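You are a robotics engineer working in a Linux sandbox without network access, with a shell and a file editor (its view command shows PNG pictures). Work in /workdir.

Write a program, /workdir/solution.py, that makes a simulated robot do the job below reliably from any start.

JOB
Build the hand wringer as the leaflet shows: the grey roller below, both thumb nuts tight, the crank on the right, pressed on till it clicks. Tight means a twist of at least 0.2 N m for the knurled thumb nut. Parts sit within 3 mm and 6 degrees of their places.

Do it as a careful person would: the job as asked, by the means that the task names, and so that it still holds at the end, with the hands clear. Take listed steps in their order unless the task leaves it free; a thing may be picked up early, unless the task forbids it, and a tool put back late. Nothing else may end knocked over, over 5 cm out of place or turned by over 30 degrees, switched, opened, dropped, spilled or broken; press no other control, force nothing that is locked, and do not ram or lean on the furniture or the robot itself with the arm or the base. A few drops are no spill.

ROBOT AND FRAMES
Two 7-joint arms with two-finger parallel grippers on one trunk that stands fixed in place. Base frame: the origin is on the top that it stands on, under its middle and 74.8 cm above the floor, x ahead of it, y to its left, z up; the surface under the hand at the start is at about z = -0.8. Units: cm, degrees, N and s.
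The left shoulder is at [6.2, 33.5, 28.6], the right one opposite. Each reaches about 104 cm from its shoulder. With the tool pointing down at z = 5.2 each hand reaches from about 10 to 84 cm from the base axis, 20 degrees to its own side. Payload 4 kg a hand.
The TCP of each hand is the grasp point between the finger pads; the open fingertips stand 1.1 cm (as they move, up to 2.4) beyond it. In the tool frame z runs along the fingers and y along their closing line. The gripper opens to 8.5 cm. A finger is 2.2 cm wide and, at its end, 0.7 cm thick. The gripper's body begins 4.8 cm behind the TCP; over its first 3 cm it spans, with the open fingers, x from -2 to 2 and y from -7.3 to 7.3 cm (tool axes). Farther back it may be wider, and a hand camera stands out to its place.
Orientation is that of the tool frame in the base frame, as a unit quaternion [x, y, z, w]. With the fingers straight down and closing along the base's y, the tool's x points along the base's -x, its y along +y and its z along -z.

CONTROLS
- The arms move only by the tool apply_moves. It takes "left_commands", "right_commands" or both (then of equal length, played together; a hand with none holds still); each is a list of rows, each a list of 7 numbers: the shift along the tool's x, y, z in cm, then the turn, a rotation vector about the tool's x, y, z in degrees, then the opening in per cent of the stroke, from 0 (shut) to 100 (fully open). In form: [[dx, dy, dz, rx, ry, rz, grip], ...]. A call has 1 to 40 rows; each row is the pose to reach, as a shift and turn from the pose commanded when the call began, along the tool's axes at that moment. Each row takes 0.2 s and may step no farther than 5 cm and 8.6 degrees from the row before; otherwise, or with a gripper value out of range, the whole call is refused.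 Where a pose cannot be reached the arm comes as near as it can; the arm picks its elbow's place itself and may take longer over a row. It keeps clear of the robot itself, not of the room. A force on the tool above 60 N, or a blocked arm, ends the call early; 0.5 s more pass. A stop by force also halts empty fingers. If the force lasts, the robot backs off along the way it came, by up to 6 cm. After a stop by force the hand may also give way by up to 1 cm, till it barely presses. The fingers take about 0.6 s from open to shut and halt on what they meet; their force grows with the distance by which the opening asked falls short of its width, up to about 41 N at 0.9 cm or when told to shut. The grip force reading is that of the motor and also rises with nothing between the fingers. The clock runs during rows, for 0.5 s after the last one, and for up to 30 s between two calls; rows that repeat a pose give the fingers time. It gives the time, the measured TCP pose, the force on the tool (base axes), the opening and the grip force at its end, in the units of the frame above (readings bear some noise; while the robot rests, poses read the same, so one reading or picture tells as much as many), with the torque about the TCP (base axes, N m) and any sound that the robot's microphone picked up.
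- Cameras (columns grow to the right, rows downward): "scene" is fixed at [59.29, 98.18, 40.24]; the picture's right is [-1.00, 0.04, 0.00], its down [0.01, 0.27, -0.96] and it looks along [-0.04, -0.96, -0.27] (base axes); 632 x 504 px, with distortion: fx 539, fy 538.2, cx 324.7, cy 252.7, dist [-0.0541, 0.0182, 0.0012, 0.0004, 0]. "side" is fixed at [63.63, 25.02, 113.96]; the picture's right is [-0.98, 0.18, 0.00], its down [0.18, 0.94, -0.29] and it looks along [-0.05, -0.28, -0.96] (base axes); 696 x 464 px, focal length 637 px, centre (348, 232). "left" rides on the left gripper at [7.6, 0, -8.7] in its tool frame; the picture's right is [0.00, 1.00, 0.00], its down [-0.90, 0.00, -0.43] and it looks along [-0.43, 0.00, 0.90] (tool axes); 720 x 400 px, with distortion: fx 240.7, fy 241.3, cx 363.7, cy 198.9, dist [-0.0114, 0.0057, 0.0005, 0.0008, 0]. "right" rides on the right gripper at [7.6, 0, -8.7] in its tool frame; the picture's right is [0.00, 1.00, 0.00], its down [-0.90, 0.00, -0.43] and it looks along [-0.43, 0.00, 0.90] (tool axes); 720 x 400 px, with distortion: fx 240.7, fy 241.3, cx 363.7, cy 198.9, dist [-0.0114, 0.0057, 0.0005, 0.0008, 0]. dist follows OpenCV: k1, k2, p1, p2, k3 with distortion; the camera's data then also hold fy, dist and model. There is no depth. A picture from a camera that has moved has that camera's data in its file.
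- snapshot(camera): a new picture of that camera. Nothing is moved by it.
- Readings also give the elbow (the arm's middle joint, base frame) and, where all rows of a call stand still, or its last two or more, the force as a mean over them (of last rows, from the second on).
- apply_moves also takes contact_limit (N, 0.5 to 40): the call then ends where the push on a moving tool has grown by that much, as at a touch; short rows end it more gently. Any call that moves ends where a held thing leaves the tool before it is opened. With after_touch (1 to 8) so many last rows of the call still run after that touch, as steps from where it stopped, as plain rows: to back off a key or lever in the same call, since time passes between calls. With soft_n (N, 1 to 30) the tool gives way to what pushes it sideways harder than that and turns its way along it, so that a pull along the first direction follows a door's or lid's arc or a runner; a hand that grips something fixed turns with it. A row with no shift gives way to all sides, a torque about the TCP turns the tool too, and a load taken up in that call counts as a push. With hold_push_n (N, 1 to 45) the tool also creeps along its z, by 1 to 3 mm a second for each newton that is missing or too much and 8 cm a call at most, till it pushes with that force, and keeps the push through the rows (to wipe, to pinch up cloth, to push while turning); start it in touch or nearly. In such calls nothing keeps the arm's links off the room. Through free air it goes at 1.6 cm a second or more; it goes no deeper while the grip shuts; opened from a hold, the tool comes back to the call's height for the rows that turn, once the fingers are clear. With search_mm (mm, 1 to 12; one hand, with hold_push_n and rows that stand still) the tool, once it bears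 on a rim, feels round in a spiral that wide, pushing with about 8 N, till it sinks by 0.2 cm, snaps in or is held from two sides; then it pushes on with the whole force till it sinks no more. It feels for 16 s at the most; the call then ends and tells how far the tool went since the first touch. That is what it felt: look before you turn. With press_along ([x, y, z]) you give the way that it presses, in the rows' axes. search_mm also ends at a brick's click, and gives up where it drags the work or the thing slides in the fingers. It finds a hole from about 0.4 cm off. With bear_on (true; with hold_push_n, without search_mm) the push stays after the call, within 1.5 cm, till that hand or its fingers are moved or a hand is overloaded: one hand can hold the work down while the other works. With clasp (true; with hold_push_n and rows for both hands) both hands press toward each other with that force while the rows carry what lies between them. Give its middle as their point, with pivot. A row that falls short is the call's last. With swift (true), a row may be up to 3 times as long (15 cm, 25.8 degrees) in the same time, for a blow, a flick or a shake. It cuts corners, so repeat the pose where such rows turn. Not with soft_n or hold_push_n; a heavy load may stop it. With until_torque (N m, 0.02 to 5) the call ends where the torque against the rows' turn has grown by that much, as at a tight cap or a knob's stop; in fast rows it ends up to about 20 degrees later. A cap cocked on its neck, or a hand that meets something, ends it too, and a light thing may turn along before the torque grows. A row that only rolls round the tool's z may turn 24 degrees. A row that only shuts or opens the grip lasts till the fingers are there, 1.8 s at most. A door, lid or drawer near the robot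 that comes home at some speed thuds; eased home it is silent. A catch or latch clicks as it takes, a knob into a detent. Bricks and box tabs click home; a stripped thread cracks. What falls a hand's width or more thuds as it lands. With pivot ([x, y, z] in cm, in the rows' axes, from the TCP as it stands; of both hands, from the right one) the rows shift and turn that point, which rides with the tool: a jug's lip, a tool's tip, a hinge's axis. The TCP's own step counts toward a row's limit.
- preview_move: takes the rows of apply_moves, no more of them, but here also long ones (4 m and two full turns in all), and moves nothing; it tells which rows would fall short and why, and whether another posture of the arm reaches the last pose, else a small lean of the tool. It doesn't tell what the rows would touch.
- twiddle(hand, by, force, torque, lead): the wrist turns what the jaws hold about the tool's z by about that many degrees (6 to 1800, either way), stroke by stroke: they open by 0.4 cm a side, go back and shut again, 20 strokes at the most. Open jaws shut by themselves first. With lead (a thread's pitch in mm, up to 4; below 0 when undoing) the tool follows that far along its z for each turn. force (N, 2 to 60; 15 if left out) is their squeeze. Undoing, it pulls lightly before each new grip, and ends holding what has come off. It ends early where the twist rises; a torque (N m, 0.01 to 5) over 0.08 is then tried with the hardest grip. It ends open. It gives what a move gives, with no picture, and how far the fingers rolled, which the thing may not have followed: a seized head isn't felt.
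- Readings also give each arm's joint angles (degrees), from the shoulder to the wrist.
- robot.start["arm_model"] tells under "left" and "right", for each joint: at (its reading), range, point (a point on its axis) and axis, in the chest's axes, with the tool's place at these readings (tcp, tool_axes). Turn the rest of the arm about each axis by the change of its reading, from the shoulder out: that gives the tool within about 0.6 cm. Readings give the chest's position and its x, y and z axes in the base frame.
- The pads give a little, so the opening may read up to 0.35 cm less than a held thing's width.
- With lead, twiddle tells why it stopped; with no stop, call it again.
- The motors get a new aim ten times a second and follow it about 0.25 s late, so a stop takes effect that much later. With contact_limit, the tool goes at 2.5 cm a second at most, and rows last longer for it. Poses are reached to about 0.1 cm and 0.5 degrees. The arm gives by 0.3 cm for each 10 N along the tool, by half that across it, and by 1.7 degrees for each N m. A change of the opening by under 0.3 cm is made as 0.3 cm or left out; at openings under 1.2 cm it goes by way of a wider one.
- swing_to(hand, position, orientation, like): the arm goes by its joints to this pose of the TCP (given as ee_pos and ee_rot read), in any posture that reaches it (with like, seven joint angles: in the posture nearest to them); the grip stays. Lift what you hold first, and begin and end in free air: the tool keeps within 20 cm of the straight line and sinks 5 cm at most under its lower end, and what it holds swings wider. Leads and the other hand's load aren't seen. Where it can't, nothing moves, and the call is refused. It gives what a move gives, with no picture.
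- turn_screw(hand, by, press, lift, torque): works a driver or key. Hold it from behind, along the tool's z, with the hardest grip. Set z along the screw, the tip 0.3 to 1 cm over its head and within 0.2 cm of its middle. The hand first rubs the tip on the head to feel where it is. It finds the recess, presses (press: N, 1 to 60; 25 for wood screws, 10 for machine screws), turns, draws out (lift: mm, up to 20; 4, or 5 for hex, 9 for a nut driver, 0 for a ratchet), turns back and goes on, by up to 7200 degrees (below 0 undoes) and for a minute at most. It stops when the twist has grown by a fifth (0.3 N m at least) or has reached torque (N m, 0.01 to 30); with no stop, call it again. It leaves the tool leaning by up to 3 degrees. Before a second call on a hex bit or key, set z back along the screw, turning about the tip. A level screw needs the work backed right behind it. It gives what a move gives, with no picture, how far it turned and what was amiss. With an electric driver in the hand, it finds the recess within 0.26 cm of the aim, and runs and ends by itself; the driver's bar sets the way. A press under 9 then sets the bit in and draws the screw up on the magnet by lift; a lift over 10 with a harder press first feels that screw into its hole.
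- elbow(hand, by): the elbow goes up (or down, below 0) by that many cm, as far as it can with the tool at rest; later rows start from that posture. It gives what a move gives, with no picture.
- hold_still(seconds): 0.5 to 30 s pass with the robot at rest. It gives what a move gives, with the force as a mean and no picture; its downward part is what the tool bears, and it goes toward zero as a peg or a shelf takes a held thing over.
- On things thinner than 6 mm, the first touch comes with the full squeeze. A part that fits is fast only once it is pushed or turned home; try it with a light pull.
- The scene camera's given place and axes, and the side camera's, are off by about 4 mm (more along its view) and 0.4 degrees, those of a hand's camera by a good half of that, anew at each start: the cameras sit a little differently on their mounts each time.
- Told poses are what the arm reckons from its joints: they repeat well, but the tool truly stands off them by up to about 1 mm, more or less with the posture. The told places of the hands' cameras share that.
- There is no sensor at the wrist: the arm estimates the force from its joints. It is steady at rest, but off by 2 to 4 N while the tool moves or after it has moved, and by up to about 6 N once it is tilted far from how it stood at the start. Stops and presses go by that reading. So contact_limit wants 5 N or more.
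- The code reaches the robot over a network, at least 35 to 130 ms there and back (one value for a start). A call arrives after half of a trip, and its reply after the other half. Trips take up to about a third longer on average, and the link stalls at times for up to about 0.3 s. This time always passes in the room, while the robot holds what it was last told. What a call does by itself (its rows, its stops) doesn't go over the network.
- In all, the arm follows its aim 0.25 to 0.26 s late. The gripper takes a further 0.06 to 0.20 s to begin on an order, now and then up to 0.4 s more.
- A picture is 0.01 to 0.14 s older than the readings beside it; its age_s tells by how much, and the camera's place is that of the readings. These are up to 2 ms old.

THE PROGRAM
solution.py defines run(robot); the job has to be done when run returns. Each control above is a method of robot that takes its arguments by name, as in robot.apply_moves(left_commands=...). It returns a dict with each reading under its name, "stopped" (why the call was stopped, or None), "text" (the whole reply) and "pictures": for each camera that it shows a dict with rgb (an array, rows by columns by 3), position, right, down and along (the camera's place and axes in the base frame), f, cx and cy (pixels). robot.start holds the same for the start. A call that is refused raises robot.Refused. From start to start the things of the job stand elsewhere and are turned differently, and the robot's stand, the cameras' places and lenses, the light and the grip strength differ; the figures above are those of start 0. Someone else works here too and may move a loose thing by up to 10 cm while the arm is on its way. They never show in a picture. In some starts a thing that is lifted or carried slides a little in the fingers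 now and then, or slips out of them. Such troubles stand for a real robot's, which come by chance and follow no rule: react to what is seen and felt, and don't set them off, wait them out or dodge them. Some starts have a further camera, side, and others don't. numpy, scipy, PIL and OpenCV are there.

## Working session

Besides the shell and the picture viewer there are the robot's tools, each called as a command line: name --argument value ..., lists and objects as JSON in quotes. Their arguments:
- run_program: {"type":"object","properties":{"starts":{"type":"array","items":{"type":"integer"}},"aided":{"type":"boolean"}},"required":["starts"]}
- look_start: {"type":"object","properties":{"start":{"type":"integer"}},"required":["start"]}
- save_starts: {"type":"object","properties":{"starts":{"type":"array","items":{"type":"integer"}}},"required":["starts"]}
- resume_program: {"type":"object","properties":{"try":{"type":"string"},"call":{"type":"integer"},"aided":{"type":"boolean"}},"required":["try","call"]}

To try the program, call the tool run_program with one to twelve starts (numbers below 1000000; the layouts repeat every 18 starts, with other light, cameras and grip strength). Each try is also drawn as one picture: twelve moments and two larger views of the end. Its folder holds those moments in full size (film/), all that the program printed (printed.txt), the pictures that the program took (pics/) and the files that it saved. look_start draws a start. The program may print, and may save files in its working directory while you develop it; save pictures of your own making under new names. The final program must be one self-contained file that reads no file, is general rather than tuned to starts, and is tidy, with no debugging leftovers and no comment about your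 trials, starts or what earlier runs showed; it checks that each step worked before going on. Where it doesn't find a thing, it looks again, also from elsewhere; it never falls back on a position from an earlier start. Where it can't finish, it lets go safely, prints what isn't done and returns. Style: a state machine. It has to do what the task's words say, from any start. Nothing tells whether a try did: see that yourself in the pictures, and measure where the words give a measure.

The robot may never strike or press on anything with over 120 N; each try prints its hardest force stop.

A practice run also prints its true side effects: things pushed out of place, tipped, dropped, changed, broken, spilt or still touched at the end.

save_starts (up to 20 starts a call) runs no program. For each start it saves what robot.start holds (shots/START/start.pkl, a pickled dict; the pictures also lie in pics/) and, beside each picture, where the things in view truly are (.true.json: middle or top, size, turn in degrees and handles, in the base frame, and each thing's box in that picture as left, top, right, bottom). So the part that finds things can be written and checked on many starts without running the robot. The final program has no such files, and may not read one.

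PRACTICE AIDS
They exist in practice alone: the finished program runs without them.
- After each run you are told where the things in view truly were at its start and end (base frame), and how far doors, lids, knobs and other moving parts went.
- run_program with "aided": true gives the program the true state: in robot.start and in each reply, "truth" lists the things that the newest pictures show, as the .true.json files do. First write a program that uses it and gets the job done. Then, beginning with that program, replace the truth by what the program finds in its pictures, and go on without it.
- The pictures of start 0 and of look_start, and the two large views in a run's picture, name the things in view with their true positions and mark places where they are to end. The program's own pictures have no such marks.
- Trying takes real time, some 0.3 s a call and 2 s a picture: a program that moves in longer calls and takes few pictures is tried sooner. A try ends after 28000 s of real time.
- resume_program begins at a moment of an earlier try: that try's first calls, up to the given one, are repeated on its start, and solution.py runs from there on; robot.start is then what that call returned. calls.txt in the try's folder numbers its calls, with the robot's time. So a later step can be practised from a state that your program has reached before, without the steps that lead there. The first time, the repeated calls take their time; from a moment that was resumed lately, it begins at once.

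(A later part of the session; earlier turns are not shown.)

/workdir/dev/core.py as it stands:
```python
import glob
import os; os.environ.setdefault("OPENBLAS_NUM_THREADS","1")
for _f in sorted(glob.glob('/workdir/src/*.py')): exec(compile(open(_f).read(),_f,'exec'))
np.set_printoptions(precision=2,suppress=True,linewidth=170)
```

```bash
cd /workdir && cat src/40_scene.py src/50_arms.py src/58_scout.py
```

```text
# ---------------------------------------------------------------- what is known of the room

class Scene:
    """The frame, what stands round it, the loose parts and those already fitted."""

    SEARCH_ORDER = (("yellow roller",), ("grey roller",), ("bar",), ("crank",), ("liner",), ("block", "nut"), ("spring",))

    def __init__(self, shoulders):
        self.fixed = [Thing("mast", np.eye(4))] + [Thing("column", shift(x, y)) for x, y, _ in shoulders]
        self.board = self.frame = self.leaflet = None
        self.loose, self.phantoms = [], []
        self.fitted = {}

    def things(self, without=None):
        fitted = [Thing(seat.kind, self.frame.pose @ place) for seat, place in self.fitted.items()]
        return [t for t in (self.frame, self.leaflet, *self.fixed, *fitted, *self.loose) if t not in (None, without)]

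    def ground(self):
        """The board and the table, as boxes."""
        return [(self.board.pose @ shift(z=-5), (*BOARD_HALF, 5)),
                (self.board.pose @ shift(z=-5 - BOARD_THICKNESS), (150, 150, 5))]

    def unexplored(self):
        """Boxes over the space that the cameras have not shown to be free."""
        boxes = [(self.board.pose @ shift(x), (40, 150, 21)) for x in (-97, 97)]
        boxes.append((self.board.pose @ shift(y=85), (150, 40, 21)))
        if self.leaflet is None:
            boxes.append((self.board.pose @ shift(0, 27, 11) @ turn("x", -30), (36, 5, 16)))
        return boxes

    def find_frame(self, views):
        """Looks for the frame anywhere in front of the robot; returns whether it was found."""
        area = self.board or Thing("board", shift(52, 0, 0.4) @ turn("z", 90))
        known = [t for t in (self.leaflet, *self.fixed, *self.loose) if t is not None]
        steps, heights = np.linspace(-4.5, 4.5, 15), (0,) if self.board else (-0.8, 0, 0.8)
        frame = Thing("frame", area.pose)
        for spot in likely_spots("frame", views, known, area)[:2]:
            poses = area.pose @ shift(*spot) @ resting("frame", np.eye(4), np.arange(-90, 90, 5))
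            frame = best(frame, search("frame", views, known, poses, lattice(steps, steps, heights), slack=2.5,
                                       spread=LEVEL if self.board else (2, 2, 0.3, 0.02, 0.02, 20)))
        if frame.score > FRAME_FOUND:
            self.frame = frame
        return frame.score > FRAME_FOUND and self._find_front(views)

    def _find_front(self, views):
        """Turns the frame's pose so that its FRONT label faces -y; returns whether the pictures show the label."""
        label, greens = lattice(np.linspace(-3, 3, 9), (-4.9, -4.5, -4.1), (0.95,)), []
        for place in (self.frame.pose, self.frame.pose @ turn("z", 180)):
            points = carry(place, label)
            seen = np.concatenate([view.look_up(view.paint("green"), view.project(points))
                                   [in_sight(view, points, [self.frame])] for view in views])
            greens.append((seen.sum() + 5) / (len(seen) + 10))
        if abs(greens[0] - greens[1]) < 0.3:
            return False
        self.frame.pose = self.frame.pose @ turn("z", 180 * np.argmin(greens))
        self.board = self.board or Thing("board", self.frame.pose @ inverse(FRAME_ON_BOARD))
        return True

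    def board_colour(self, views):
        points = carry(self.board.pose, lattice(np.arange(-35, 36), np.arange(-14, 15), (0,)))
        colours = np.vstack([sample(view.raw, view.project(points[in_sight(view, points, [self.frame])]))
                             for view in views]) + 1.0
        red, _, blue = np.log(colours / colours[:, 1:2]).T
        return np.median(colours[np.argsort(np.hypot(red, blue + 0.06))[:len(colours) * 3 // 4]], axis=0)

    def find_fixtures(self, views):
        """The wooden fittings of the board, and the leaflet behind it."""
        self.fixed += [Thing(kind, self.board.pose @ shift(x, y)) for kind, x, y in BOARD_FITTINGS]
        poses = [self.board.pose @ shift(x, y, -BOARD_THICKNESS) @ turn("z", yaw)
                 for x, y, yaw in lattice(np.arange(-18, 19, 6), (26, 32, 38), np.arange(-18, 19, 6))]
        middle = Thing("leaflet", poses[len(poses) // 2])
        facing = sorted(views, key=lambda view: -Outline(middle, view).share)[:4]
        steps = np.linspace(-3, 3, 9)
        leaflet = search("leaflet", facing, [self.frame], poses, lattice(steps, steps, (0,)), slack=4)
        if leaflet.score > 0.3:
            # Its printed grid resembles its own edges, so the colour decides where along its plane it stands.
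            xs, rises = np.arange(-42, 42.1, 1.0), np.array([0.1, 0.3, 0.5, 0.7])
            sheet = carry(leaflet.pose, [(x, 15 * rise - 9.5, 26.4 * rise) for x in xs for rise in rises])
            votes = sum(view.look_up(view.paint("white") - view.paint("wood"), view.project(sheet))
                        * in_sight(view, sheet, [self.frame, *self.fixed]) for view in views)
            votes = np.clip(votes.reshape(len(xs), -1).sum(axis=1), -4, 1)
            place = leaflet.pose @ shift(xs[np.convolve(votes, np.ones(43), "same").argmax()])
            self.leaflet = fit("leaflet", place, views, [self.frame], LEVEL, reaches=(12, 12, 8, 6, 4, 3))

    def missing(self):
        """How many parts of each kind are neither fitted nor known to lie somewhere."""
        return Counter(seat.kind for seat in SEATS if seat not in self.fitted) - Counter(t.kind for t in self.loose)

    def find_parts(self, views, centre=None, radius=np.inf):
        """Looks for the missing parts, everywhere or round a point."""
        centre = np.zeros(2) if centre is None else carry(inverse(self.board.pose), centre)[:2]
        for kinds in self.SEARCH_ORDER:
            wanted, found, sure = Counter({kind: self.missing()[kind] for kind in kinds}), [], []
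            for spot in likely_spots(kinds[0], views, self.things(), self.board, centre, radius) if +wanted else ():
                thing = identify(list(+wanted), spot, views, self.things() + sure, self.board, self.frame)
                if thing.score > SURE:
                    sure.append(thing)
                    wanted[thing.kind] -= 1
                elif thing.score > LIKELY and not any(thing.overlaps(phantom) for phantom in self.phantoms):
                    found.append(thing)
            for thing in sorted(sure + found, key=lambda thing: -thing.score):
                if self.missing()[thing.kind] and not any(thing.overlaps(known) for known in self.things()):
                    self.loose.append(thing)

    def follow_frame(self, views, others=()):
        """Fits the frame anew where it stood; returns whether the pictures still show it there."""
        level = inverse(self.board.pose) @ self.frame.pose
        level = self.board.pose @ shift(*level[:2, 3]) @ turn("z", np.degrees(np.arctan2(level[1, 0], level[0, 0])))
        others, steps = [*self.things(self.frame), *others], np.linspace(-1.5, 1.5, 15)
        if max(Outline(self.frame, view, others).share for view in views) < 0.15:
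            return True
        frame = fit("frame", level, views, others, (0.3, 0.3, 0.08, 0.1, 0.1, 2))
        if frame.score < SURE:
            moved = search("frame", views, others, level @ lying("z", -6, -4, -2, 0, 2, 4, 6), lattice(steps, steps, (0,)))
            frame = moved if moved.score > max(frame.score + 0.04, FRAME_FOUND) else frame
        if frame.score > FRAME_KEPT:
            self.frame = frame
        return frame.score > FRAME_KEPT

    def find_at_seat(self, seat, views):
        """The best fit of a part in its seat or somewhere on the way to it."""
        aside = np.linspace(-0.3, 0.3, 5)
        offsets = lattice(aside, aside, np.arange(-0.2, hover_distance(seat) - 1, 0.15))
        offsets = np.roll(offsets, seat.kind == "crank", axis=1) @ self.frame.pose[:3, :3].T
        places, others = self.frame.pose @ seated_poses(seat), self.things()
        spin = 10 * (seat.kind == "crank")
        seated = search(seat.kind, views, others, places, np.zeros((1, 3)), (0.05, 0.05, 0.05, 1.5 + spin, 1.5, 1.5), places[0])
        elsewhere = search(seat.kind, views, others, places, offsets, (0.2, 0.2, 0.2, 4 + spin, 4, 4), places[0])
        return elsewhere if elsewhere.score > seated.score + 0.06 else seated

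    def is_seated(self, seat, thing):
        out, aside, askew = self.misfit(seat, thing.pose)
        return thing.score > LIKELY and abs(out) < 0.25 and aside < 0.25 and askew < 5

    def misfit(self, seat, place):
        """How far a pose is out of a seat along the way in, how far it is beside that way, and how far askew."""
        local = inverse(self.frame.pose) @ place
        offset = local[:3, 3] - seat.position
        axes = [SPIN_AXIS.get(seat.kind, 0)] if seat.kind in (*SPIN_AXIS, "crank") else [0, 2]
        askew = np.degrees(np.arccos(min(1.0, *np.abs(local[axes, axes]))))
        return offset @ way_out(seat), np.linalg.norm(np.cross(offset, way_out(seat))), askew

# ---------------------------------------------------------------- moving the arms

DOWN = turn("y", 180)
AT_REST = {hand: shift(22, side * 50, 42) @ turn("z", 180) @ DOWN for hand, side in zip(HANDS, (1, -1))}
NO_SPHERES = np.zeros((0, 4))


def other(hand):
    return HANDS[1 - HANDS.index(hand)]


class Arms:
    """The robot's two arms and its cameras: readings, straight moves and planned travel."""

    MARGIN = 1.5

    def __init__(self, robot):
        self.robot, self.reading = robot, robot.start
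        chest = pose(np.array(robot.start["chest axes"]).T, robot.start["chest position"])
        self.kinematics = {hand: Kinematics(robot.start["arm_model"][hand], chest) for hand in HANDS}
        self.asked = {hand: FULL_OPENING for hand in HANDS}
        self.corrections = {camera: np.eye(4) for camera in (*HANDS, "scene", "side")}
        self.gains = {camera: np.ones(3) for camera in self.corrections}
        self.mounts = {hand: self._camera_on_tool(hand, robot.start["pictures"][hand]) for hand in HANDS}
        self.random = np.random.default_rng(0)

    def tool(self, hand):
        return pose(Rotation.from_quat(self.reading[f"{hand}_ee_rot"]).as_matrix(), self.reading[f"{hand}_ee_pos"])

    def joints(self, hand):
        return np.array(self.reading[f"{hand}_joint angles"])

    def opening(self, hand):
        return self.reading[f"{hand}_opening"]

    def force(self, hand):
        return np.array(self.reading[f"{hand}_force"])

    def body(self, hand, joints=None):
        """A few large spheres (x, y, z, radius) over an arm, as it stands or with other joint angles."""
        coarse = np.array([(0, -3.5, -2, 4.5), (0, 3.5, -2, 4.5), (0, 0, -8, 7.5), (5, 0, -13, 7), (0, 0, -23, 5.5)])
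        (centres,), radii = self.kinematics[hand].spheres(self.joints(hand) if joints is None else joints, coarse)
        return np.c_[centres, radii]

    def _camera_on_tool(self, hand, picture):
        return carry(inverse(self.tool(hand)), picture["position"])

    def _snapshot(self, camera):
        """A picture; a hand's camera takes it anew while its arm is still on the move."""
        for _ in range(6):
            picture = self.robot.snapshot(camera=camera)["pictures"][camera]
            if camera not in HANDS or np.linalg.norm(self._camera_on_tool(camera, picture) - self.mounts[camera]) < 0.13:
                break
            self.call("hold_still", seconds=0.7)
        return picture

    def view(self, camera, picture=None):
        view = View(camera, picture or self._snapshot(camera), self.corrections[camera], self.gains[camera])
        for hand in HANDS:
            if hand == camera:
                view.mask_gripper(self.tool(hand), self.opening(hand))
            else:
                (centres,), radii = self.kinematics[hand].spheres(self.joints(hand), hand_spheres(self.opening(hand)))
                view.mask_spheres(centres, radii)
        return view

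    def call(self, control, **arguments):
        """Runs one of the robot's controls; returns why it stopped early, if it did."""
        try:
            self.reading = getattr(self.robot, control)(**arguments)
        except self.robot.Refused as refusal:
            raise Setback(f"{control} was refused: {refusal}") from refusal
        return self.reading["stopped"]

    def play(self, hand, tools, opening=None, **options):
        """Plays one row for each tool pose, with one opening or one a row; returns why that stopped early, if it did."""
        openings = np.clip(np.resize(self.asked[hand] if opening is None else opening, len(tools)), 0, FULL_OPENING)
        self.asked[hand] = openings[-1]
        for first in range(0, len(tools), 40):
            steps = inverse(tools[first - 1] if first else self.tool(hand)) @ np.array(tools[first:first + 40])
            rows = np.c_[steps[:, :3, 3], np.degrees(rotation_vector(steps)), 100 * openings[first:first + 40] / FULL_OPENING]
            stopped = self.call("apply_moves", **{f"{hand}_commands": rows.round(4).tolist()}, **options)
            distance, angle = apart(self.tool(hand), tools[first + len(steps) - 1])
            if stopped or ("out of reach" in self.reading["text"] and (distance > 0.4 or angle > 2)):
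                return stopped or "out of reach"
        return None

    def move(self, hand, *ends, step=4.5, **options):
        return self.play(hand, line(self.tool(hand), ends, step), **options)

    def nudge_both(self, offsets):
        """Shifts the two hands at once, each by its small offset, with the fingers shut."""
        rows = {f"{hand}_commands": [[*(share * offset @ self.tool(hand)[:3, :3]), 0, 0, 0, 0] for share in (0.3, 0.7, 1, 1)]
                for hand, offset in offsets.items()}
        return self.call("apply_moves", **rows)

    def set_fingers(self, hand, opening):
        return self.play(hand, [self.tool(hand)], opening)

    def travel(self, hand, goal, obstacles, on_tool, then=(), opening=None):
        """Takes the tool to the goal round the obstacles, in a posture that can go on through the poses of then."""
        merit, tools, postures = -np.inf, None, None
        for route in self._routes(hand, goal, obstacles, on_tool, line(goal, then, 2.0)):
            if route[0] > merit:
                merit, tools, postures = route
            if merit >= self.MARGIN:
                break
        if postures is None:
            raise Setback(f"there is no clear way for the {hand} arm")
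        if tools is None:
            self.play(hand, [self.tool(hand)], opening)
            for joints, tool in zip(postures, self.kinematics[hand].forward(postures)[0]):
                if self.call("swing_to", hand=hand, position=tool[:3, 3].tolist(), like=joints.tolist(),
                             orientation=Rotation.from_matrix(tool[:3, :3]).as_quat().tolist()):
                    raise Setback(f"the {hand} arm was stopped: {self.reading['stopped']}")
            tools = line(self.tool(hand), [goal])
        stopped = self.play(hand, [*tools, goal], opening)
        distance, angle = apart(self.tool(hand), goal)
        if stopped or distance > 0.8 or angle > 3:
            raise Setback(f"the {hand} arm fell short by {distance:.1f} cm: {stopped or 'out of reach'}")

    def _routes(self, hand, goal, obstacles, on_tool, then):
        """Ways as (merit, tool poses, postures); without tool poses where rows would lead to a poor posture."""
        kinematics, start = self.kinematics[hand], self.joints(hand)
        (ends,), (awkward,) = kinematics.postures(goal)
        slack = kinematics.slack(ends)
        costs = awkward + np.abs(ends - start).max(axis=1) / 120 + np.maximum(15 - slack, 0) / 4
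        for index in [i for i in np.argsort(costs) if slack[i] > 0][:6]:
            onward = kinematics.follow(ends[index], [goal, *then])
            if onward is None or obstacles.clearance(*kinematics.spheres(onward, NO_SPHERES)).min() < 0.3:
                continue
            for corners in self._detours(kinematics, start, onward[0]):
                path = np.vstack([np.linspace(a, b, int(np.abs(b - a).max()) + 2) for a, b in itertools.pairwise(corners)])
                margin = self._margin(kinematics, path, obstacles, on_tool, (0, -1))
                if margin < 0.4:
                    continue
                tools = self._rows(self.tool(hand), kinematics.forward(path)[0], goal)
                taken = kinematics.follow(start, tools + then)
                postures = np.array([b for a, b in itertools.pairwise(corners) if b is not a])
                if taken is not None and self._margin(kinematics, [start, *taken], obstacles, NO_SPHERES, (0,)) > 0.3:
                    yield margin, tools, postures
                yield margin - 1, None, postures
                if margin >= self.MARGIN:
                    break

    def _detours(self, kinematics, start, end):
        """Rows of postures from start to end: straight, then over ever greater heights, then by random ways."""
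        yield [start, end]
        for height in (14, 21, 28, 35, 42):
            raised = [self._raised(kinematics, joints, height) for joints in (start, end)]
            yield [start, *raised, end]
        for _ in range(30):
            height = self.random.uniform(15, 40)
            raised = [self._raised(kinematics, joints, height) for joints in (start, end)]
            middle = np.mean(raised, axis=0) + self.random.normal(0, [25, 20, 15, 20, 15, 20, 40])
            if kinematics.slack(middle) > 5:
                yield [start, raised[0], middle, raised[1], end]

    @staticmethod
    def _raised(kinematics, joints, height):
        """The posture with the tool lifted to a height, drawn in toward the shoulder as far as that needs."""
        tool = kinematics.forward(joints)[0][0]
        lift = height - tool[2, 3]
        inward = unit((kinematics.shoulder - tool[:3, 3]) * [1, 1, 0])
        for pull in (0, 0.25, 0.5, 1.0) if lift > 0 else ():
            taken = kinematics.follow(joints, line(tool, [shift(*(lift * (UP + pull * inward))) @ tool], 8))
            if taken is not None and kinematics.slack(taken[-1]) > 3:
                return taken[-1]
        return joints

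    def _margin(self, kinematics, path, obstacles, on_tool, ends):
        """The gap that a path keeps; it may shrink toward the given ends, where the hand is meant to be near things."""
        centres, radii = kinematics.spheres(path, on_tool)
        gaps = obstacles.clearance(centres, radii, self.MARGIN + 0.2)
        excused = [gaps[end] - 0.15 + 0.15 * np.linalg.norm(centres[:, 0] - centres[end, 0], axis=1) for end in ends]
        return gaps[gaps < np.min(excused, axis=0)].min(initial=self.MARGIN)

    @staticmethod
    def _rows(start, tools, goal):
        """Thins a dense path out to the longest steps that a row allows."""
        kept = [start]
        for tool, following in zip(tools, [*tools[1:], goal]):
            distance, angle = apart(kept[-1], following)
            if distance > 4.8 or angle > 8.4:
                kept.append(tool)
        return line(start, [*kept[1:], goal], 4.9, 8.5)



# ---------------------------------------------------------------- getting about and looking round

class Scout:
    """Takes one arm at a time through the scene, with the other out of the way, and picks places to look from."""

    def __init__(self, scene, arms, planner):
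        self.scene, self.arms, self.planner = scene, arms, planner
        self.samples = {hand: arms.view(hand, arms.robot.start["pictures"][hand]) for hand in HANDS}

    def obstacles(self, hand, unknown_parts=False):
        boxes = self.scene.ground() + self.scene.unexplored() + [(self.scene.board.pose, (52, 25, 8.5))] * unknown_parts
        return Obstacles(self.scene.things(), boxes, self.arms.body(other(hand)))

    def go(self, hand, goal, opening=None, load=NO_SPHERES, then=(), unknown_parts=False):
        """Travels to a tool pose; one that cannot be reached is avoided from then on."""
        on_tool = np.vstack([hand_spheres(width) for width in (self.arms.opening(hand), opening) if width is not None])
        try:
            self.arms.travel(hand, goal, self.obstacles(hand, unknown_parts), np.vstack([on_tool, load]), then, opening)
        except Setback:
            self.planner.failures.append((hand, then[0] if then else goal))
            raise

    def rest(self, hand):
        if apart(self.arms.tool(hand), AT_REST[hand])[0] > 2:
            self.go(hand, AT_REST[hand])

    def survey(self):
        """Pictures of the whole board and the table round it."""
        board = self.scene.board.pose
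        points = carry(board, lattice(np.arange(-50, 45, 4), np.arange(-20, 24, 4), (1,)))
        tools = [board @ shift(x, y, z) @ turn("z", yaw) @ DOWN @ turn("y", tilt) for x, y, z, yaw, tilt
                 in lattice(np.arange(-40, 41, 10), (-14, -4, 6), (19, 26), np.arange(0, 360, 45), (0, 18))]
        wanted = np.ones(len(points))
        return [view for hand in HANDS for view in self._look_over(hand, np.array(tools), points, wanted, 4, 32)]

    def inspect(self, centre, radius):
        """Close pictures of what lies round a point, from several sides."""
        ring = lathe("z", [(0, radius), (0, radius / 2), (2, 0)], centre, sides=8)
        tools = np.array([shift(*centre) @ turn("z", yaw) @ DOWN @ turn("y", tilt) @ shift(-3, 0, -back) for yaw, tilt, back
                          in lattice(np.arange(0, 360, 20), (-30, -10, 10, 30, 50), (8 + radius / 2, 12 + radius / 2))])
        hand = max(HANDS, key=lambda hand: (self.planner.strain(hand, tools) < 2).mean()
                   + 0.25 * (apart(self.arms.tool(hand), AT_REST[hand])[0] > 2))
        return self._look_over(hand, tools, ring, np.ones(len(ring)), 2 if radius < 6 else 4, 22)

    def _look_over(self, hand, tools, points, wanted, count, near):
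        """Takes each picture from where it shows the most of the points that are still wanted."""
        self.rest(other(hand))
        sample, views = self.samples[hand], []
        costs = self.planner.strain(hand, tools) + self.arms.random.uniform(0, 0.5, len(tools))
        usable = costs < 3
        usable[usable] = self.obstacles(hand, near > 25).tool_clearance(tools[usable], hand_spheres(FULL_OPENING)) > 2
        tools, costs = tools[usable], costs[usable]
        postures = self.arms.kinematics[hand].postures(tools)[0][:, 0]
        eyes = np.array([sample.moved_to(tool).pose[:3, 3] for tool in tools])

        def shown(index, things=()):
            sharpness = np.minimum(1, (near / np.linalg.norm(points - eyes[index], axis=1)) ** 2)
            return in_sight(sample.moved_to(tools[index]), points, things) * sharpness

        gains = np.array([shown(index) for index in range(len(tools))])
        for _ in range(min(count + 3, len(tools))):
            effort = 0.02 * costs + np.abs(postures - self.arms.joints(hand)).max(axis=1) / 2500
            leading = np.argsort(effort - gains @ wanted / wanted.sum())[:25]
            gains[leading] = [shown(index, self.scene.things()) for index in leading]
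            index = leading[(effort - gains @ wanted / wanted.sum())[leading].argmin()]
            costs[np.linalg.norm(eyes - eyes[index], axis=1) < 12] += 10
            try:
                self.go(hand, tools[index], FULL_OPENING, unknown_parts=near > 25)
            except Setback as setback:
                print(f"looking from elsewhere: {setback}")
                continue
            wanted *= 1 - 0.6 * gains[index]
            views.append(self.arms.view(hand))
            if len(views) == count:
                break
        if not views:
            raise Setback(f"the {hand} arm found no place to look from")
        return views
```

```bash
cd /workdir && cat dev/st.py dev/ed.py && cat dev/wrap.py && sed -n 1,60p dev/data.py
```

```text
from data import *
def builder(path):
    d=pickle.load(open(glob.glob('/workdir/runs/'+path)[0],'rb'));B=Builder(FakeRobot(d['start']))
    B.arms.reading=d['reading'];B.arms.asked,B.arms.corrections,B.arms.gains=d['arms'];B.scene.__dict__.update(d['scene']);B.__dict__.update(d['b']);N={s.name:s for s in SEATS};B.seat=N[B.seat.name];B.scene.fitted={N[s.name]:p for s,p in B.scene.fitted.items()}
    pass
    return B
import json
def views_at(run,B,first,last):
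    d=glob.glob('/workdir/runs/'+run)[0];calls=[int(l.split()[0]) for l in open(d+'/calls.txt') if 'snapshot' in l]
    fs=sorted((f for f in glob.glob(d+'/pics/*.png') if '/000_' not in f),key=lambda f:int(f.split('/')[-1].split('_')[0]));assert len(fs)==len(calls),(len(fs),len(calls));out=[]
    for n,f in zip(calls,fs):
        if first<=n<=last:
            j=json.load(open(f[:-4]+'.json'));j['rgb']=cv2.imread(f)[...,::-1].copy();h=f.split('_')[-1][:-4]
            st=B.arms.robot.start;p0=st['pictures'][h];cam=lambda p:pose(np.array([p['right'],p['down'],p['along']]).T,p['position'])
            j={**p0,**j};v=View(h,j,B.arms.corrections[h],B.arms.gains[h]);v.mask_gripper(cam(j)@inverse(cam(p0))@rtool(st,h),8.5);v.n=n;out.append(v)
    return out
def sub(f,a,b):
    f='/workdir/'+f if f[0]!='/' else f
    s=open(f).read(); assert s.count(a)==1,(f,s.count(a),a); open(f,'w').write(s.replace(a,b))
"""dev wrapper: logs states, fits, calls; saves overlays and resumable state"""
import sys,os,pickle,time,traceback,json,glob
sys.path.insert(0,'/workdir/dev')
import core
from core import *
from data import draw,NAMES
CFG=json.load(open('/workdir/dev/cfg.json'))
DROPPED=set()
class Proxy:
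    def __init__(s,r,n=0): s._r=r;s.start=r.start;s.Refused=r.Refused;s.n=n;s.truth=r.start.get('truth');s.t=0
    def __getattr__(s,name):
        f=getattr(s._r,name)
        def g(**k):
            s.n+=1;r=f(**k);s.truth=r.get('truth') or s.truth;s.t=r.get('time',s.t)
            if name!='snapshot':
                h=k.get('hand') or ('left' if 'left_commands' in k else 'right');t=r['text']
                extra=[l for l in t.split('\n') if not l.startswith(('left_','right_','chest','time','left joints','right joints'))]
                if r['stopped'] or name!='apply_moves' or len(k)>1 or extra or CFG.get('all'):
                    print(f"      #{s.n} {name} {h} {({a:b for a,b in k.items() if 'comm' not in a and a not in('hand','position','orientation','like')})} F{r[h+'_force']} M{r[h+'_torque']} o{r[h+'_opening']} p{r[h+'_ee_pos']}",' | '.join(extra)[:400])
                if name in('twiddle','elbow'): print('      joints',r[h+'_joint angles'],r[h+'_ee_rot'])
                if name=='swing_to': print('      like',np.round(k['like']),'got',r[h+'_joint angles'])
            return r
        return g
def tr(P,thing):
    n={v:k for k,v in NAMES.items()};n['frame']='wringer frame'
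    c=[t for t in (P.truth or []) if t['name']==n.get(thing.kind)]
    if not c: return ''
    t=min(c,key=lambda t:np.linalg.norm(thing.middle-t['centre']))
    return f" err{thing.middle-t['centre']} tilt{lean(thing.pose):.0f}/{t['tilt']} yaw{(np.degrees(np.arctan2(thing.pose[1,0],thing.pose[0,0]))-t['yaw']+45)%90-45:.1f}"
def run(robot):
    out=sys.stdout;sys.stdout=open('log.txt','w',buffering=1)
    try: run2(robot)
    except Exception: traceback.print_exc(file=sys.stdout)
    finally: sys.stdout=out
    print(''.join(l for l in open('log.txt') if l[0] not in ' =')[-1500:])
def run2(robot):
    P=Proxy(robot);depth=[0];os.makedirs('ov',exist_ok=True);pend={}
    def spy(name):
        f=getattr(core,name)
        def g(*a,**k):
            depth[0]+=1
            try: t=f(*a,**k)
            finally: depth[0]-=1
            if depth[0]==0 and t.kind not in('holder','leaflet','board') and (name!='identify' or t.score>.45):
                views=a[1] if name=='search' else a[2];d=''
                if name=='fit':
                    ax=a[5] if len(a)>5 else shift(*t.middle);D=inverse(ax)@t.pose@inverse(a[1])@ax;d=f' d{D[:3,3]}{np.degrees(rotation_vector(D)).round(1)}'
                print(f'    {name} {t.kind} {t.score:.2f}{d}{tr(P,t)}'+(f' at{t.middle.round(1)} lean{lean(t.pose):.0f}' if name=='identify' else ''))
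                if name=='search' and k.get('slack')==1: name2='held'
                else: name2=name
                if len(views)==1: pend.setdefault(P.n,[views[0],[]])[1].append((t.kind,t.pose,t.score,name2))
            return t
        setattr(core,name,g)
    for n in('fit','search','identify'): spy(n)
    if 'arm_model' not in robot.start or robot.start['time']>0:
        d=pickle.load(open(CFG['resume'],'rb'));now=robot.start;P.start=d['start'];B=Builder(P);P.n=d['n']
        B.arms.reading=d['reading'];B.arms.asked,B.arms.corrections,B.arms.gains=d['arms'];B.scene.__dict__.update(d['scene']);B.__dict__.update(d['b']);state=getattr(B,d['state']);N={s.name:s for s in SEATS};B.seat=N[B.seat.name];B.scene.fitted={N[s.name]:p for s,p in B.scene.fitted.items()}
        pass
    else: B=Builder(P);state=B.find_frame
    def flush():
        for n,(v,ts) in pend.items():
            w=copy.copy(v);w.image=None;w._paints={};w._edges={};w.raw=cv2.imencode('.png',v.raw)[1];w.clear=cv2.imencode('.png',v.clear)[1]
            pickle.dump((w,B.arms.gains[v.camera],ts,[(t.kind,t.pose) for t in B.scene.things()],P.truth),open(f'ov/{n:03d}.pkl','wb'))
        pend.clear()
    if CFG.get('exp'):
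        import importlib;importlib.import_module(CFG['exp']).go(B,P);flush();return
    def logged(f):
        def g():
            nm=f.__name__
            if nm=='approach':
                T=B.transfer;print(f'== {B.seat.name}: {T.hand} cost {T.cost:.1f} fitting {T.fitting} lean {180-lean(T.start@T.grasp.tool):.0f}>{180-lean(T.goal@T.grasp.tool):.0f} w{T.grasp.pinch.width}')
            print(f'  [{P.n}] {nm} t={P.t:.0f} cpu={time.process_time():.0f}',np.array(B.scene.misfit(B.seat,B.arms.tool(B.transfer.hand)@B.in_hand)) if B.in_hand is not None and B.transfer.fitting and nm not in('lift','carry_over') else '',flush=True)
            st={k:v for k,v in P.start.items()}
            if nm in CFG['save']:
                pickle.dump(dict(start=st,n=P.n,reading={k:v for k,v in B.arms.reading.items() if k!='pictures'},arms=(B.arms.asked,B.arms.corrections,B.arms.gains),scene=B.scene.__dict__,b={k:v for k,v in B.__dict__.items() if k not in('arms','scene','planner','scout','first_views') and not callable(v)},state=nm),open(f'st{P.n:03d}_{nm}.pkl','wb'))
            if nm==CFG.get('at','choose') and len(B.scene.fitted)>=CFG.get('stop',99): return None
            if nm=='insert' and B.attempts==0 and CFG.get('perturb'):
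                a=np.random.uniform(0,7);d=CFG['perturb']*np.roll([np.cos(a),np.sin(a),0],B.seat.kind=='crank');print('    perturb',d);B.in_hand=shift(*(B.scene.frame.pose[:3,:3]@d@B.arms.tool(B.transfer.hand)[:3,:3]))@B.in_hand
            if nm=='carry_over' and B.seat.kind in CFG.get('drop',()) and B.seat.name not in DROPPED and B.transfer.fitting:
                DROPPED.add(B.seat.name);h=B.transfer.hand;play=B.arms.play
                def cut(hand,tools,*a,**k):
                    B.arms.play=play;n=max(1,int(len(tools)*np.random.uniform(*CFG.get('share',(.1,.9)))));play(hand,tools[:n]);play(hand,[B.arms.tool(h)],B.arms.opening(h)+1.2);play(hand,[B.arms.tool(h)],0);print('    dropped at',carry(inverse(B.scene.frame.pose),B.arms.tool(h)[:3,3]));return 'dropped'
                B.arms.play=cut
            try: nxt=f()
            finally: flush()
            return nxt
        g.__name__=f.__name__
        return g
    for nm in [n for n in vars(Builder) if not n.startswith('_') and callable(getattr(B,n)) and n!='run']: setattr(B,nm,logged(getattr(B,nm)))
    B.find_frame=getattr(B,state.__name__)
    try: B.run()
    except Exception: traceback.print_exc(file=sys.stdout)
import glob,pickle
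from core import *
FILES={int(f.split('start')[1].split('/')[0]):f for f in sorted(glob.glob('/workdir/runs/0[01]*/survey.pkl'))}
def load(s): return pickle.load(open(FILES[s],'rb'))
def tframe(start):
    t=[t for t in start['truth'] if t['name']=='wringer frame'][0]
    return shift(*t['centre'][:2],t['foot_top_z'][0])@turn('z',t['yaw'])
def grid_img(ims,cols,scale=1.0,path='/workdir/v/a.png'):
    ims=[cv2.resize(i,None,fx=scale,fy=scale,interpolation=cv2.INTER_AREA if scale<1 else cv2.INTER_CUBIC) if scale!=1 else i for i in ims]
    h=max(i.shape[0] for i in ims);w=max(i.shape[1] for i in ims);rows=-(-len(ims)//cols)
    out=np.zeros((rows*h,cols*w,3),np.uint8)
    for k,i in enumerate(ims):
        if i.ndim==2: i=np.dstack([i]*3)
        out[k//cols*h:k//cols*h+i.shape[0],k%cols*w:k%cols*w+i.shape[1]]=np.clip(i,0,255)
    cv2.imwrite(path,out[...,::-1])
NAMES={'bearing liner':'liner','pressure block':'block','wringer spring':'spring','grey roller':'grey roller','yellow roller':'yellow roller','top bar':'bar','knurled thumb nut':'nut','wringer crank':'crank'}
def tparts(start):
    """(kind, pose or None, truth entry)"""
    F=tframe(start);out=[]
    for t in start['truth']:
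        k=NAMES.get(t['name'])
        if not k: continue
        P=None;m=shift(*-SHAPES[k].middle)
        if 'roller' in k: P=shift(*t['centre'])@pose(F[:3,:3])@m
        elif t['tilt']<2: P=shift(*t['centre'])@turn('z',t['yaw'])@m
        out.append((k,P,t))
    return out
def rtool(rd,h): return pose(Rotation.from_quat(rd[h+'_ee_rot']).as_matrix(),rd[h+'_ee_pos'])
class FakeRobot:
    Refused=Exception
    def __init__(s,start): s.start=start
def views_of(k):
    s,log=load(k);A=Arms(FakeRobot(s));sv=[A.view(c,p) for c,p in s['pictures'].items()];vs=[]
    for cam,pic,rd,_ in log:
        A.reading=rd;vs.append(A.view(cam,pic))
    return s,A,sv,vs
def bal(vs,F):
    grid=carry(F,[(x,y,0) for x in np.arange(-35,35,1.) for y in np.arange(-18,11,1.)])
    for v in vs:
        p=v.project(grid);c=sample(v.image,p[v.shows(p)]);l=np.log(c+2);ok=(np.abs(l[:,0]-l[:,1])<.12)&(np.abs(l[:,2]-l[:,1]+.08)<.15);v.balance(128/np.median(c[ok],axis=0))
def draw(v,things,sc=1,crop=None,others=()):
    im=cv2.resize(v.raw,None,fx=sc,fy=sc,interpolation=cv2.INTER_CUBIC)
    for t in things:
        for o in outlines(t,[v if t.kind!='pad strip' else v.unmasked()],others):
            for p in o.pixels:
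                q=np.int32((p+.5)*sc);im[q[1],q[0]]=(255,0,255) if t.kind!='crank' else (0,255,255)
    if crop is not None:
        c,r=crop;c=np.int32(v.project(np.array(c))*sc);r=int(r*sc);im=np.pad(im,((r,r),(r,r),(0,0)));c=np.int32(np.clip(c,0,v.size*sc));im=im[c[1]:c[1]+2*r,c[0]:c[0]+2*r]
    return im
def cal_views(k):
    s,A,sv,vs=views_of(k);F=tframe(s);bal(vs,F);c,ps=pickle.load(open('/workdir/dev/truecal.pkl','rb'))[k];A.corrections.update(c)
    for v,p in zip(vs,ps): v.pose=p
    return s,A,sv,vs,F
```

```bash
cd /workdir && cat src/55_plan.py
```

```text
# ---------------------------------------------------------------- choosing grasps

# A way to pinch a part: axes whose y is the closing line, how wide it is there, where, how far the fingertips reach
# past that point, how unwelcome that pinch is, and whether the part can be fitted with it.
Pinch = namedtuple("Pinch", "axes width centre overlap cost fitting")
ALONG_X, ALONG_Y, ALONG_Z = turn("z", 90), np.eye(4), turn("x", 90)
ASKEW = lying("x", -20, 20)
ROLLER_PINCHES = [Pinch(ALONG_Y, 4.0, (x, 0, 0), 0.9, abs(x) / 4, True) for x in (-3.5, -2, 0, 2, 3.5)]
PINCHES = {
    "liner": [Pinch(ALONG_X, 2.3, (0, 0, 6.9), 0.8, 0, True),
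              *(Pinch(ALONG_X, 2.3, (0, 0, z), 0.8, 0.2, False) for z in (1.3, 4.1)),
              *(Pinch(ALONG_Y, 3.4, (0, 0, z), 0.2, 1, False) for z in (1.3, 6.9)),
              Pinch(ALONG_Y, 3.4, (0, 0, 4.1), 0.3, 0.5, False),
              *(Pinch(axes @ skew, width + 0.3, (0, 0, 4.1), 0.0, 5, False)
                for axes, width in ((ALONG_X, 2.3), (ALONG_Y, 3.4)) for skew in lying("z", -15, 15))],
    "block": [Pinch(ALONG_X, 2.3, (0, 0, 2.48), 0.5, 0, True), Pinch(ALONG_Y, 3.4, (0, 0, 2.48), 0.4, 0.5, False),
              *(Pinch(axes, 0.95, (0, 0, 4.4), 0.5, 1.5, False) for axes in lying("z", 0, 45, 90, 135)),
              Pinch(ALONG_Z, 5.0, (0, 0, 2.5), 0.3, 2, False)],
    "spring": [Pinch(ALONG_X, 1.9, (0, 0, 1.3), 0.7, 0, True), Pinch(ALONG_X, 1.9, (0, 0, 1.1), 0.0, 1, False),
               Pinch(ALONG_Z, 2.2, (0, 0, 1.1), 0.0, 2, False)],
    "nut": [Pinch(ALONG_X, 2.58, (0, 0, 1.15), 0.65, 0, True), Pinch(ALONG_X, 2.58, (0, 0, 1.2), 0.3, 1, False),
            Pinch(ALONG_X, 2.58, (0, 0, 1.1), 0.0, 3, False), Pinch(ALONG_X, 1.45, (0, 0, 0.3), 0.1, 4, False)],
    "bar": [*(Pinch(ALONG_Y, 1.6, (x, 0, 1.7), overlap, abs(x) / 8 + cost, True)
              for x in (-2.5, 0, 2.5) for overlap, cost in ((0.7, 0), (0.2, 1))),
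            *(Pinch(skew, 2.1, (0, 0, 1.8), 0.3, 4, False) for skew in ASKEW),
            Pinch(ALONG_Y, 2.0, (0, 0, 0.4), 0.5, 1, False), Pinch(ALONG_Z, 2.32, (0, 0, 1.16), 0.6, 1, False),
            *(Pinch(ALONG_X, 2.2, (POST_X, y, 0.39), 0.3, 4, False) for y in (-2.3, 2.3))],
    "grey roller": ROLLER_PINCHES,
    "yellow roller": ROLLER_PINCHES,
    "crank": [Pinch(ALONG_Z, 2.36, (2.15, 0, 0), 0.65, 0, True), Pinch(ALONG_Z, 2.36, (1.9, 0, 0), 0.2, 1, True),
              *(Pinch(ALONG_Z @ skew, 2.36, (2.15, 0, 0), 0.3, 2, True) for skew in ASKEW),
              Pinch(ALONG_Y, 2.36, (1.4, 0, 0), 0.5, 0, True), Pinch(ALONG_X, 0.78, (0.39, 0, -3.0), 0.4, 1, False)],
}
# How a part may be put down between two grasps; from some of these it tips on by itself.
PARKING_RESTS = {"liner": lying("x", 0, 90) + lying("y", 90), "block": lying("x", 0, 58) + lying("y", 90),
                 "spring": lying("x", 0, 90), "nut": lying("x", 0, 46, 105, 180), "bar": lying("x", 0, 40, 70, 142),
                 "crank": RESTS["crank"][0] + lying("y", -90)}
FINGER_PLAY, STROKE = 0.8, 180

Grasp = namedtuple("Grasp", "tool pinch")
Transfer = namedtuple("Transfer", "cost hand thing grasp start goal fitting")


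@functools.cache
def grasps(kind):
    """All tool poses, in a part's axes, in which only the finger pads meet it."""
    itself, found = Obstacles([Thing(kind, np.eye(4))]), []
    for pinch, flip, angle in itertools.product(PINCHES[kind], (0, 180), range(-180, 180, 15)):
        tool = (shift(*pinch.centre) @ pinch.axes @ turn("z", flip) @ DOWN @ turn("y", angle)
                @ shift(z=pinch.overlap - fingertip(pinch.width)))
        way_in = [tool @ shift(z=-back) for back in range(4)]
        if itself.tool_clearance(way_in, hand_spheres(pinch.width + 0.5)).min() > 0.12:
            found.append(Grasp(tool, pinch))
    return found


def twins(kind, step=15):
    """Turns that leave a part looking the same."""
    about_z = [turn("z", angle) for angle in range(0, 360, step if kind in ROUND else 180)]
    if kind == "spring":
        return about_z + [shift(z=2.2) @ turn("x", 180) @ twin for twin in about_z]
    if kind.endswith("roller"):
        return [twin @ roll for twin in about_z[:1 + (kind == "grey roller")] for roll in lying("x", 0, -12, 12)]
    return about_z[:1] if kind == "crank" else about_z


class Planner:
    """Finds the hand and grasp that take a part to its seat, by way of a place on the board where that is needed."""

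    REGRASP, STAND_OFF, BACK_OFF, DRAG = 6.0, 6.0, 2.5, 5.0

    def __init__(self, scene, arms):
        self.scene, self.arms = scene, arms
        self.failures = []

    def plan_any(self, things, seat):
        return min((self.plan(thing, seat) for thing in things), key=lambda transfer: transfer.cost)

    def plan(self, thing, seat, held=None):
        """The next transfer of a thing toward its seat; held is the transfer under way, if it is in the fingers."""
        ways = grasps(thing.kind) + ([held.grasp] if held else [])
        picking, starts = self._costs(thing, ways, [thing.pose])
        if held:
            picking[:] = np.inf
            picking[0, -1, HANDS.index(held.hand)] = 0
        fitting, goals = self._costs(thing, ways, self.scene.frame.pose @ seated_poses(seat), seat)
        direct = self._cheapest(thing, ways, picking + fitting, starts, inverse(self.scene.frame.pose) @ goals, True)
        if direct.cost < picking.min() + fitting.min() + self.REGRASP:
            return direct
        parking, parks = self._costs(thing, ways, self._parks(thing))
        extra = self.REGRASP * (2 if thing.kind.endswith("roller") else 1)
        onward = fitting.min(axis=0)
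        for _ in range(2):
            from_park = parking + (parking + onward).min(axis=(1, 2), keepdims=True) + extra
            onward = np.minimum(onward, from_park.min(axis=0))
        return min(direct, self._cheapest(thing, ways, picking + from_park, starts, parks, False), key=lambda t: t.cost)

    def laying(self, hand, load):
        """The tool pose that lays a load lowest on a roomy spot of the board, however it sits in the fingers."""
        spheres, tools, heights = np.vstack([load, hand_spheres(self.arms.opening(hand) + FINGER_PLAY)]), [], []
        for spot, yaw, tilt in itertools.product(self._roomy_spots(np.zeros((1, 4))), range(0, 360, 30), range(-45, 46, 5)):
            tool = turn("z", yaw) @ DOWN @ turn("y", tilt) @ shift(*-load[:, :3].mean(axis=0))
            heights.append((spheres[:, 3] - carry(tool, spheres[:, :3])[:, 2]).max())
            tools.append(spot @ shift(z=heights[-1]) @ tool)
        gaps = Obstacles(self.scene.things()).tool_clearance(tools, spheres)
        return tools[np.argmin(3 * np.array(heights) - 3 * gaps + self.strain(hand, np.array(tools)))]

    def dragging(self, thing):
        """The hand, and its first and last pose, whose shut fingertips best draw a thing out into the open."""
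        scene, body = self.scene, thing.shape.spheres(shift(z=0.7) @ thing.pose)
        around, middle = Obstacles(scene.things(thing), scene.ground() + scene.unexplored()), body[:, :3].mean(axis=0)
        ways = self.DRAG * np.array(lying("z", *range(0, 360, 15)))[:, :3, 0]
        gaps = np.array([around.tool_clearance([shift(*(share * way)) for way in ways], body, 6)
                         for share in np.linspace(0, 1, 9)])
        off_board = (np.abs(carry(inverse(scene.board.pose), middle + ways)[:, :2]) - BOARD_HALF + 4).max(axis=1)
        headroom = around.tool_clearance([shift(*(middle + way)) for way in ways], np.array([[0, 0, 5.0, 0]]), 15)
        way = ways[np.argmax(headroom + 20 * (gaps.min(axis=0) - gaps[0]) - 3 * np.maximum(off_board, 0))]
        inner = carry(thing.pose, thing.shape.inner)
        x, y, z = inner[np.linalg.norm(inner - inner.mean(axis=0), axis=1).argmin()]
        top = carry(thing.pose, thing.shape.points)
        top = top[np.linalg.norm(top[:, :2] - (x, y), axis=1) < 1.2, 2].max(initial=z)
        poses = lattice(np.arange(0, 360, 15), np.arange(-50, 51, 10), (-0.8, 0, 0.8))
        tools = np.array([shift(x, y, top) @ turn("z", yaw) @ DOWN @ turn("y", tilt) @ shift(aside, 0, -fingertip(0))
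                          for yaw, tilt, aside in poses])
        path = [shift(*offset) @ tools for offset in (2 * UP, 0 * UP, way)]
        tight = self._tightness(np.min([around.tool_clearance(p, hand_spheres(0), 1) for p in path], axis=0), 0.0, 1)
        costs = tight + (poses[:, 1] / 25) ** 2 + np.abs(poses[:, 2])
        costs = np.array([costs + np.max([self.strain(hand, p) for p in path], axis=0) for hand in HANDS])
        if np.isinf(costs.min()):
            raise Setback("no hand can take it as it lies")
        hand, index = np.unravel_index(costs.argmin(), costs.shape)
        return HANDS[hand], tools[index], shift(*way) @ tools[index]

    @staticmethod
    def _cheapest(thing, ways, costs, starts, goals, fitting):
        place, way, hand = np.unravel_index(costs.argmin(), costs.shape)
        return Transfer(costs.min(), HANDS[hand], thing, ways[way], starts[0, way, hand], goals[place, way, hand], fitting)

    def _roomy_spots(self, spheres, without=None):
        """In each patch of the board, the spot that leaves these spheres and a hand over them the most room."""
        cells = lattice(np.arange(-31, 32, 2), np.arange(-10, 13, 2), (0,))
        spots, patches = self.scene.board.pose @ [shift(*cell) for cell in cells], cells[:, :2] // 16 @ (2, 1)
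        around = Obstacles(self.scene.things(without))
        room = around.tool_clearance(spots, spheres, 6)
        usable = (room > 1) & (np.abs(cells[:, None, :2] + spheres[:, :2]) < BOARD_HALF).all(axis=(1, 2))
        room += around.tool_clearance(spots, np.array([[0, 0, 9.0, 0]]), 12) / 2 - np.abs(cells[:, 0]) / 20
        return [spots[np.where(usable & (patches == patch), room, -np.inf).argmax()] for patch in set(patches[usable])]

    def _parks(self, thing):
        """Poses in which the thing could rest at roomy spots of the board."""
        return [spot @ place for rest in PARKING_RESTS.get(thing.kind, [np.eye(4)])
                for place in lying("z", *range(0, 360, 30)) @ resting(thing.kind, rest, np.zeros(1))[0]
                for spot in self._roomy_spots(thing.shape.spheres(place), thing)]

    def _costs(self, thing, ways, places, seat=None):
        """The cost of holding the thing by (place, grasp, hand), and the twin pose of the place that goes with it."""
        scene, poses = self.scene, np.array(places)[:, None] @ twins(thing.kind, 15 if len(places) == 1 else 180)
        tools = poses[:, :, None] @ [grasp.tool for grasp in ways]
        raised, rolled, steep = np.moveaxis(np.degrees(np.arcsin(np.clip(tools[..., 2, :3], -1, 1))), -1, 0)
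        slant = 90 + steep
        costs = np.where(slant < 63, (slant / 35) ** 2 + np.abs(rolled) / 12, np.inf) + [g.pinch.cost for g in ways]
        things, ground = Obstacles(scene.things(thing), scene.unexplored()), Obstacles(boxes=scene.ground())
        if seat:
            long = thing.shape.radius > 8
            costs += np.abs(raised - 22 * long) / (15 if long else 60)
            costs[..., [not grasp.pinch.fitting for grasp in ways]] = np.inf
            costs[(slant > 1) & (seat.kind == "nut")] = np.inf
            away = scene.frame.pose[:3, :3] @ way_out(seat) * hover_distance(seat)
        else:
            away = 3 * UP
        widths = np.array([grasp.pinch.width for grasp in ways])
        for width in set(widths):
            chosen = np.isfinite(costs) & (widths == width)
            spheres = hand_spheres(width + FINGER_PLAY)
            spheres[spheres[:, 2] < -9, 3] += 1.5 if seat and seat.kind == "crank" else 0.6
            costs[chosen] += self._tightness(ground.tool_clearance(tools[chosen], spheres, 0.6), 0.18, 0.6)
            chosen &= np.isfinite(costs)
            path = [shift(*(share * away)) @ tools[chosen] for share in np.linspace(0, 1, 8 if seat else 1)]
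            path += [tools[chosen] @ shift(z=-back) for back in (2, 4, self.STAND_OFF)]
            costs[chosen] += self._tightness(np.min([things.tool_clearance(p, spheres, 1) for p in path], axis=0), 0.1, 1)
        chosen, both = np.isfinite(costs), np.stack([costs, costs], axis=-1)
        path = (shift(*away) @ tools[chosen], tools[chosen] @ shift(z=-self.STAND_OFF))
        for index, hand in enumerate(HANDS):
            kinematics = self.arms.kinematics[hand]
            both[chosen, index] += np.max([self.strain(hand, tools[chosen]), *map(kinematics.strain, path)], axis=0)
            if seat and seat.kind == "nut":
                wrist = kinematics.signs[6] * kinematics.postures(tools[chosen], (0,))[0][:, 0, 6]
                both[chosen, index] += np.abs(wrist + STROKE / 2) / 20
            if seat and seat.kind == "crank":
                pressing = kinematics.postures(scene.frame.pose @ shift(15, 0, 9) @ DOWN)[0][0, 0]
                both[..., index] += self.backstop(other(hand), self.arms.body(hand, pressing))[0]
        return both.min(axis=1), poses[np.arange(len(poses))[:, None, None], both.argmin(axis=1)]

    @staticmethod
    def _tightness(gaps, least, ample):
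        return np.where(gaps >= least, 2 * (ample - gaps) / (ample - least), np.inf)

    def strain(self, hand, tools):
        """How hard tool poses are to reach past the tall things and the other arm; those that failed count more."""
        kinematics, idle = self.arms.kinematics[hand], other(hand)
        costs = kinematics.strain(tools)
        within = np.isfinite(costs)
        centres, radii = kinematics.spheres(kinematics.postures(tools[within], (0,))[0][:, 0], NO_SPHERES)
        resting_arm = [(shift(x, y, 60), (7, 7, 25)) for x, y, _ in (self.arms.kinematics[idle].shoulder, AT_REST[idle][:3, 3])]
        tall = Obstacles([thing for thing in self.scene.things() if thing.shape.high[2] > 15], resting_arm)
        across = -centres[:, -1, 1] * np.sign(kinematics.shoulder[1])
        costs[within] += self._tightness(tall.clearance(centres, radii, 5), 0.8, 5) + np.maximum(across, 0) / 20
        for failed in (tool for failed_hand, tool in self.failures if failed_hand == hand):
            alike = (tools[:, :3, :3] * failed[:3, :3]).sum(axis=(1, 2)) > 1 + 2 * np.cos(np.radians(20))
            costs += 5 * (alike & (np.linalg.norm(tools[:, :3, 3] - failed[:3, 3], axis=1) < 3))
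        return costs

    def backstop(self, hand, other_arm):
        """The cost and pose with which a hand's shut fingers best stand against the left end of the crank's shaft."""
        frame, kinematics, spheres = self.scene.frame.pose, self.arms.kinematics[hand], hand_spheres(0)
        tools = frame @ [shift(-10.9, 0, 7.9) @ turn("x", sway) @ turn("y", -tilt) @ DOWN @ shift(0.8, 0, -fingertip(0))
                         @ turn("z", roll) for sway, tilt, roll
                         in lattice(np.arange(-75, 76, 15), np.arange(10, 71, 10), np.arange(0, 360, 90))]
        around = Obstacles(self.scene.things(), self.scene.ground() + self.scene.unexplored())
        between = Obstacles(spheres=other_arm).clearance(
            *kinematics.spheres(kinematics.postures(tools, (0,))[0][:, 0], spheres), 6)
        costs = (np.maximum(self.strain(hand, tools), self.strain(hand, shift(*(-self.BACK_OFF * frame[:3, 0])) @ tools))
                 + self._tightness(between, 1.5, 6) + np.abs(tools[:, :3, 2] @ frame[:3, 1])
                 + self._tightness(around.tool_clearance(tools, spheres[spheres[:, 2] < -1.5]), 0.25, 3))
        return costs.min(), tools[costs.argmin()]
```

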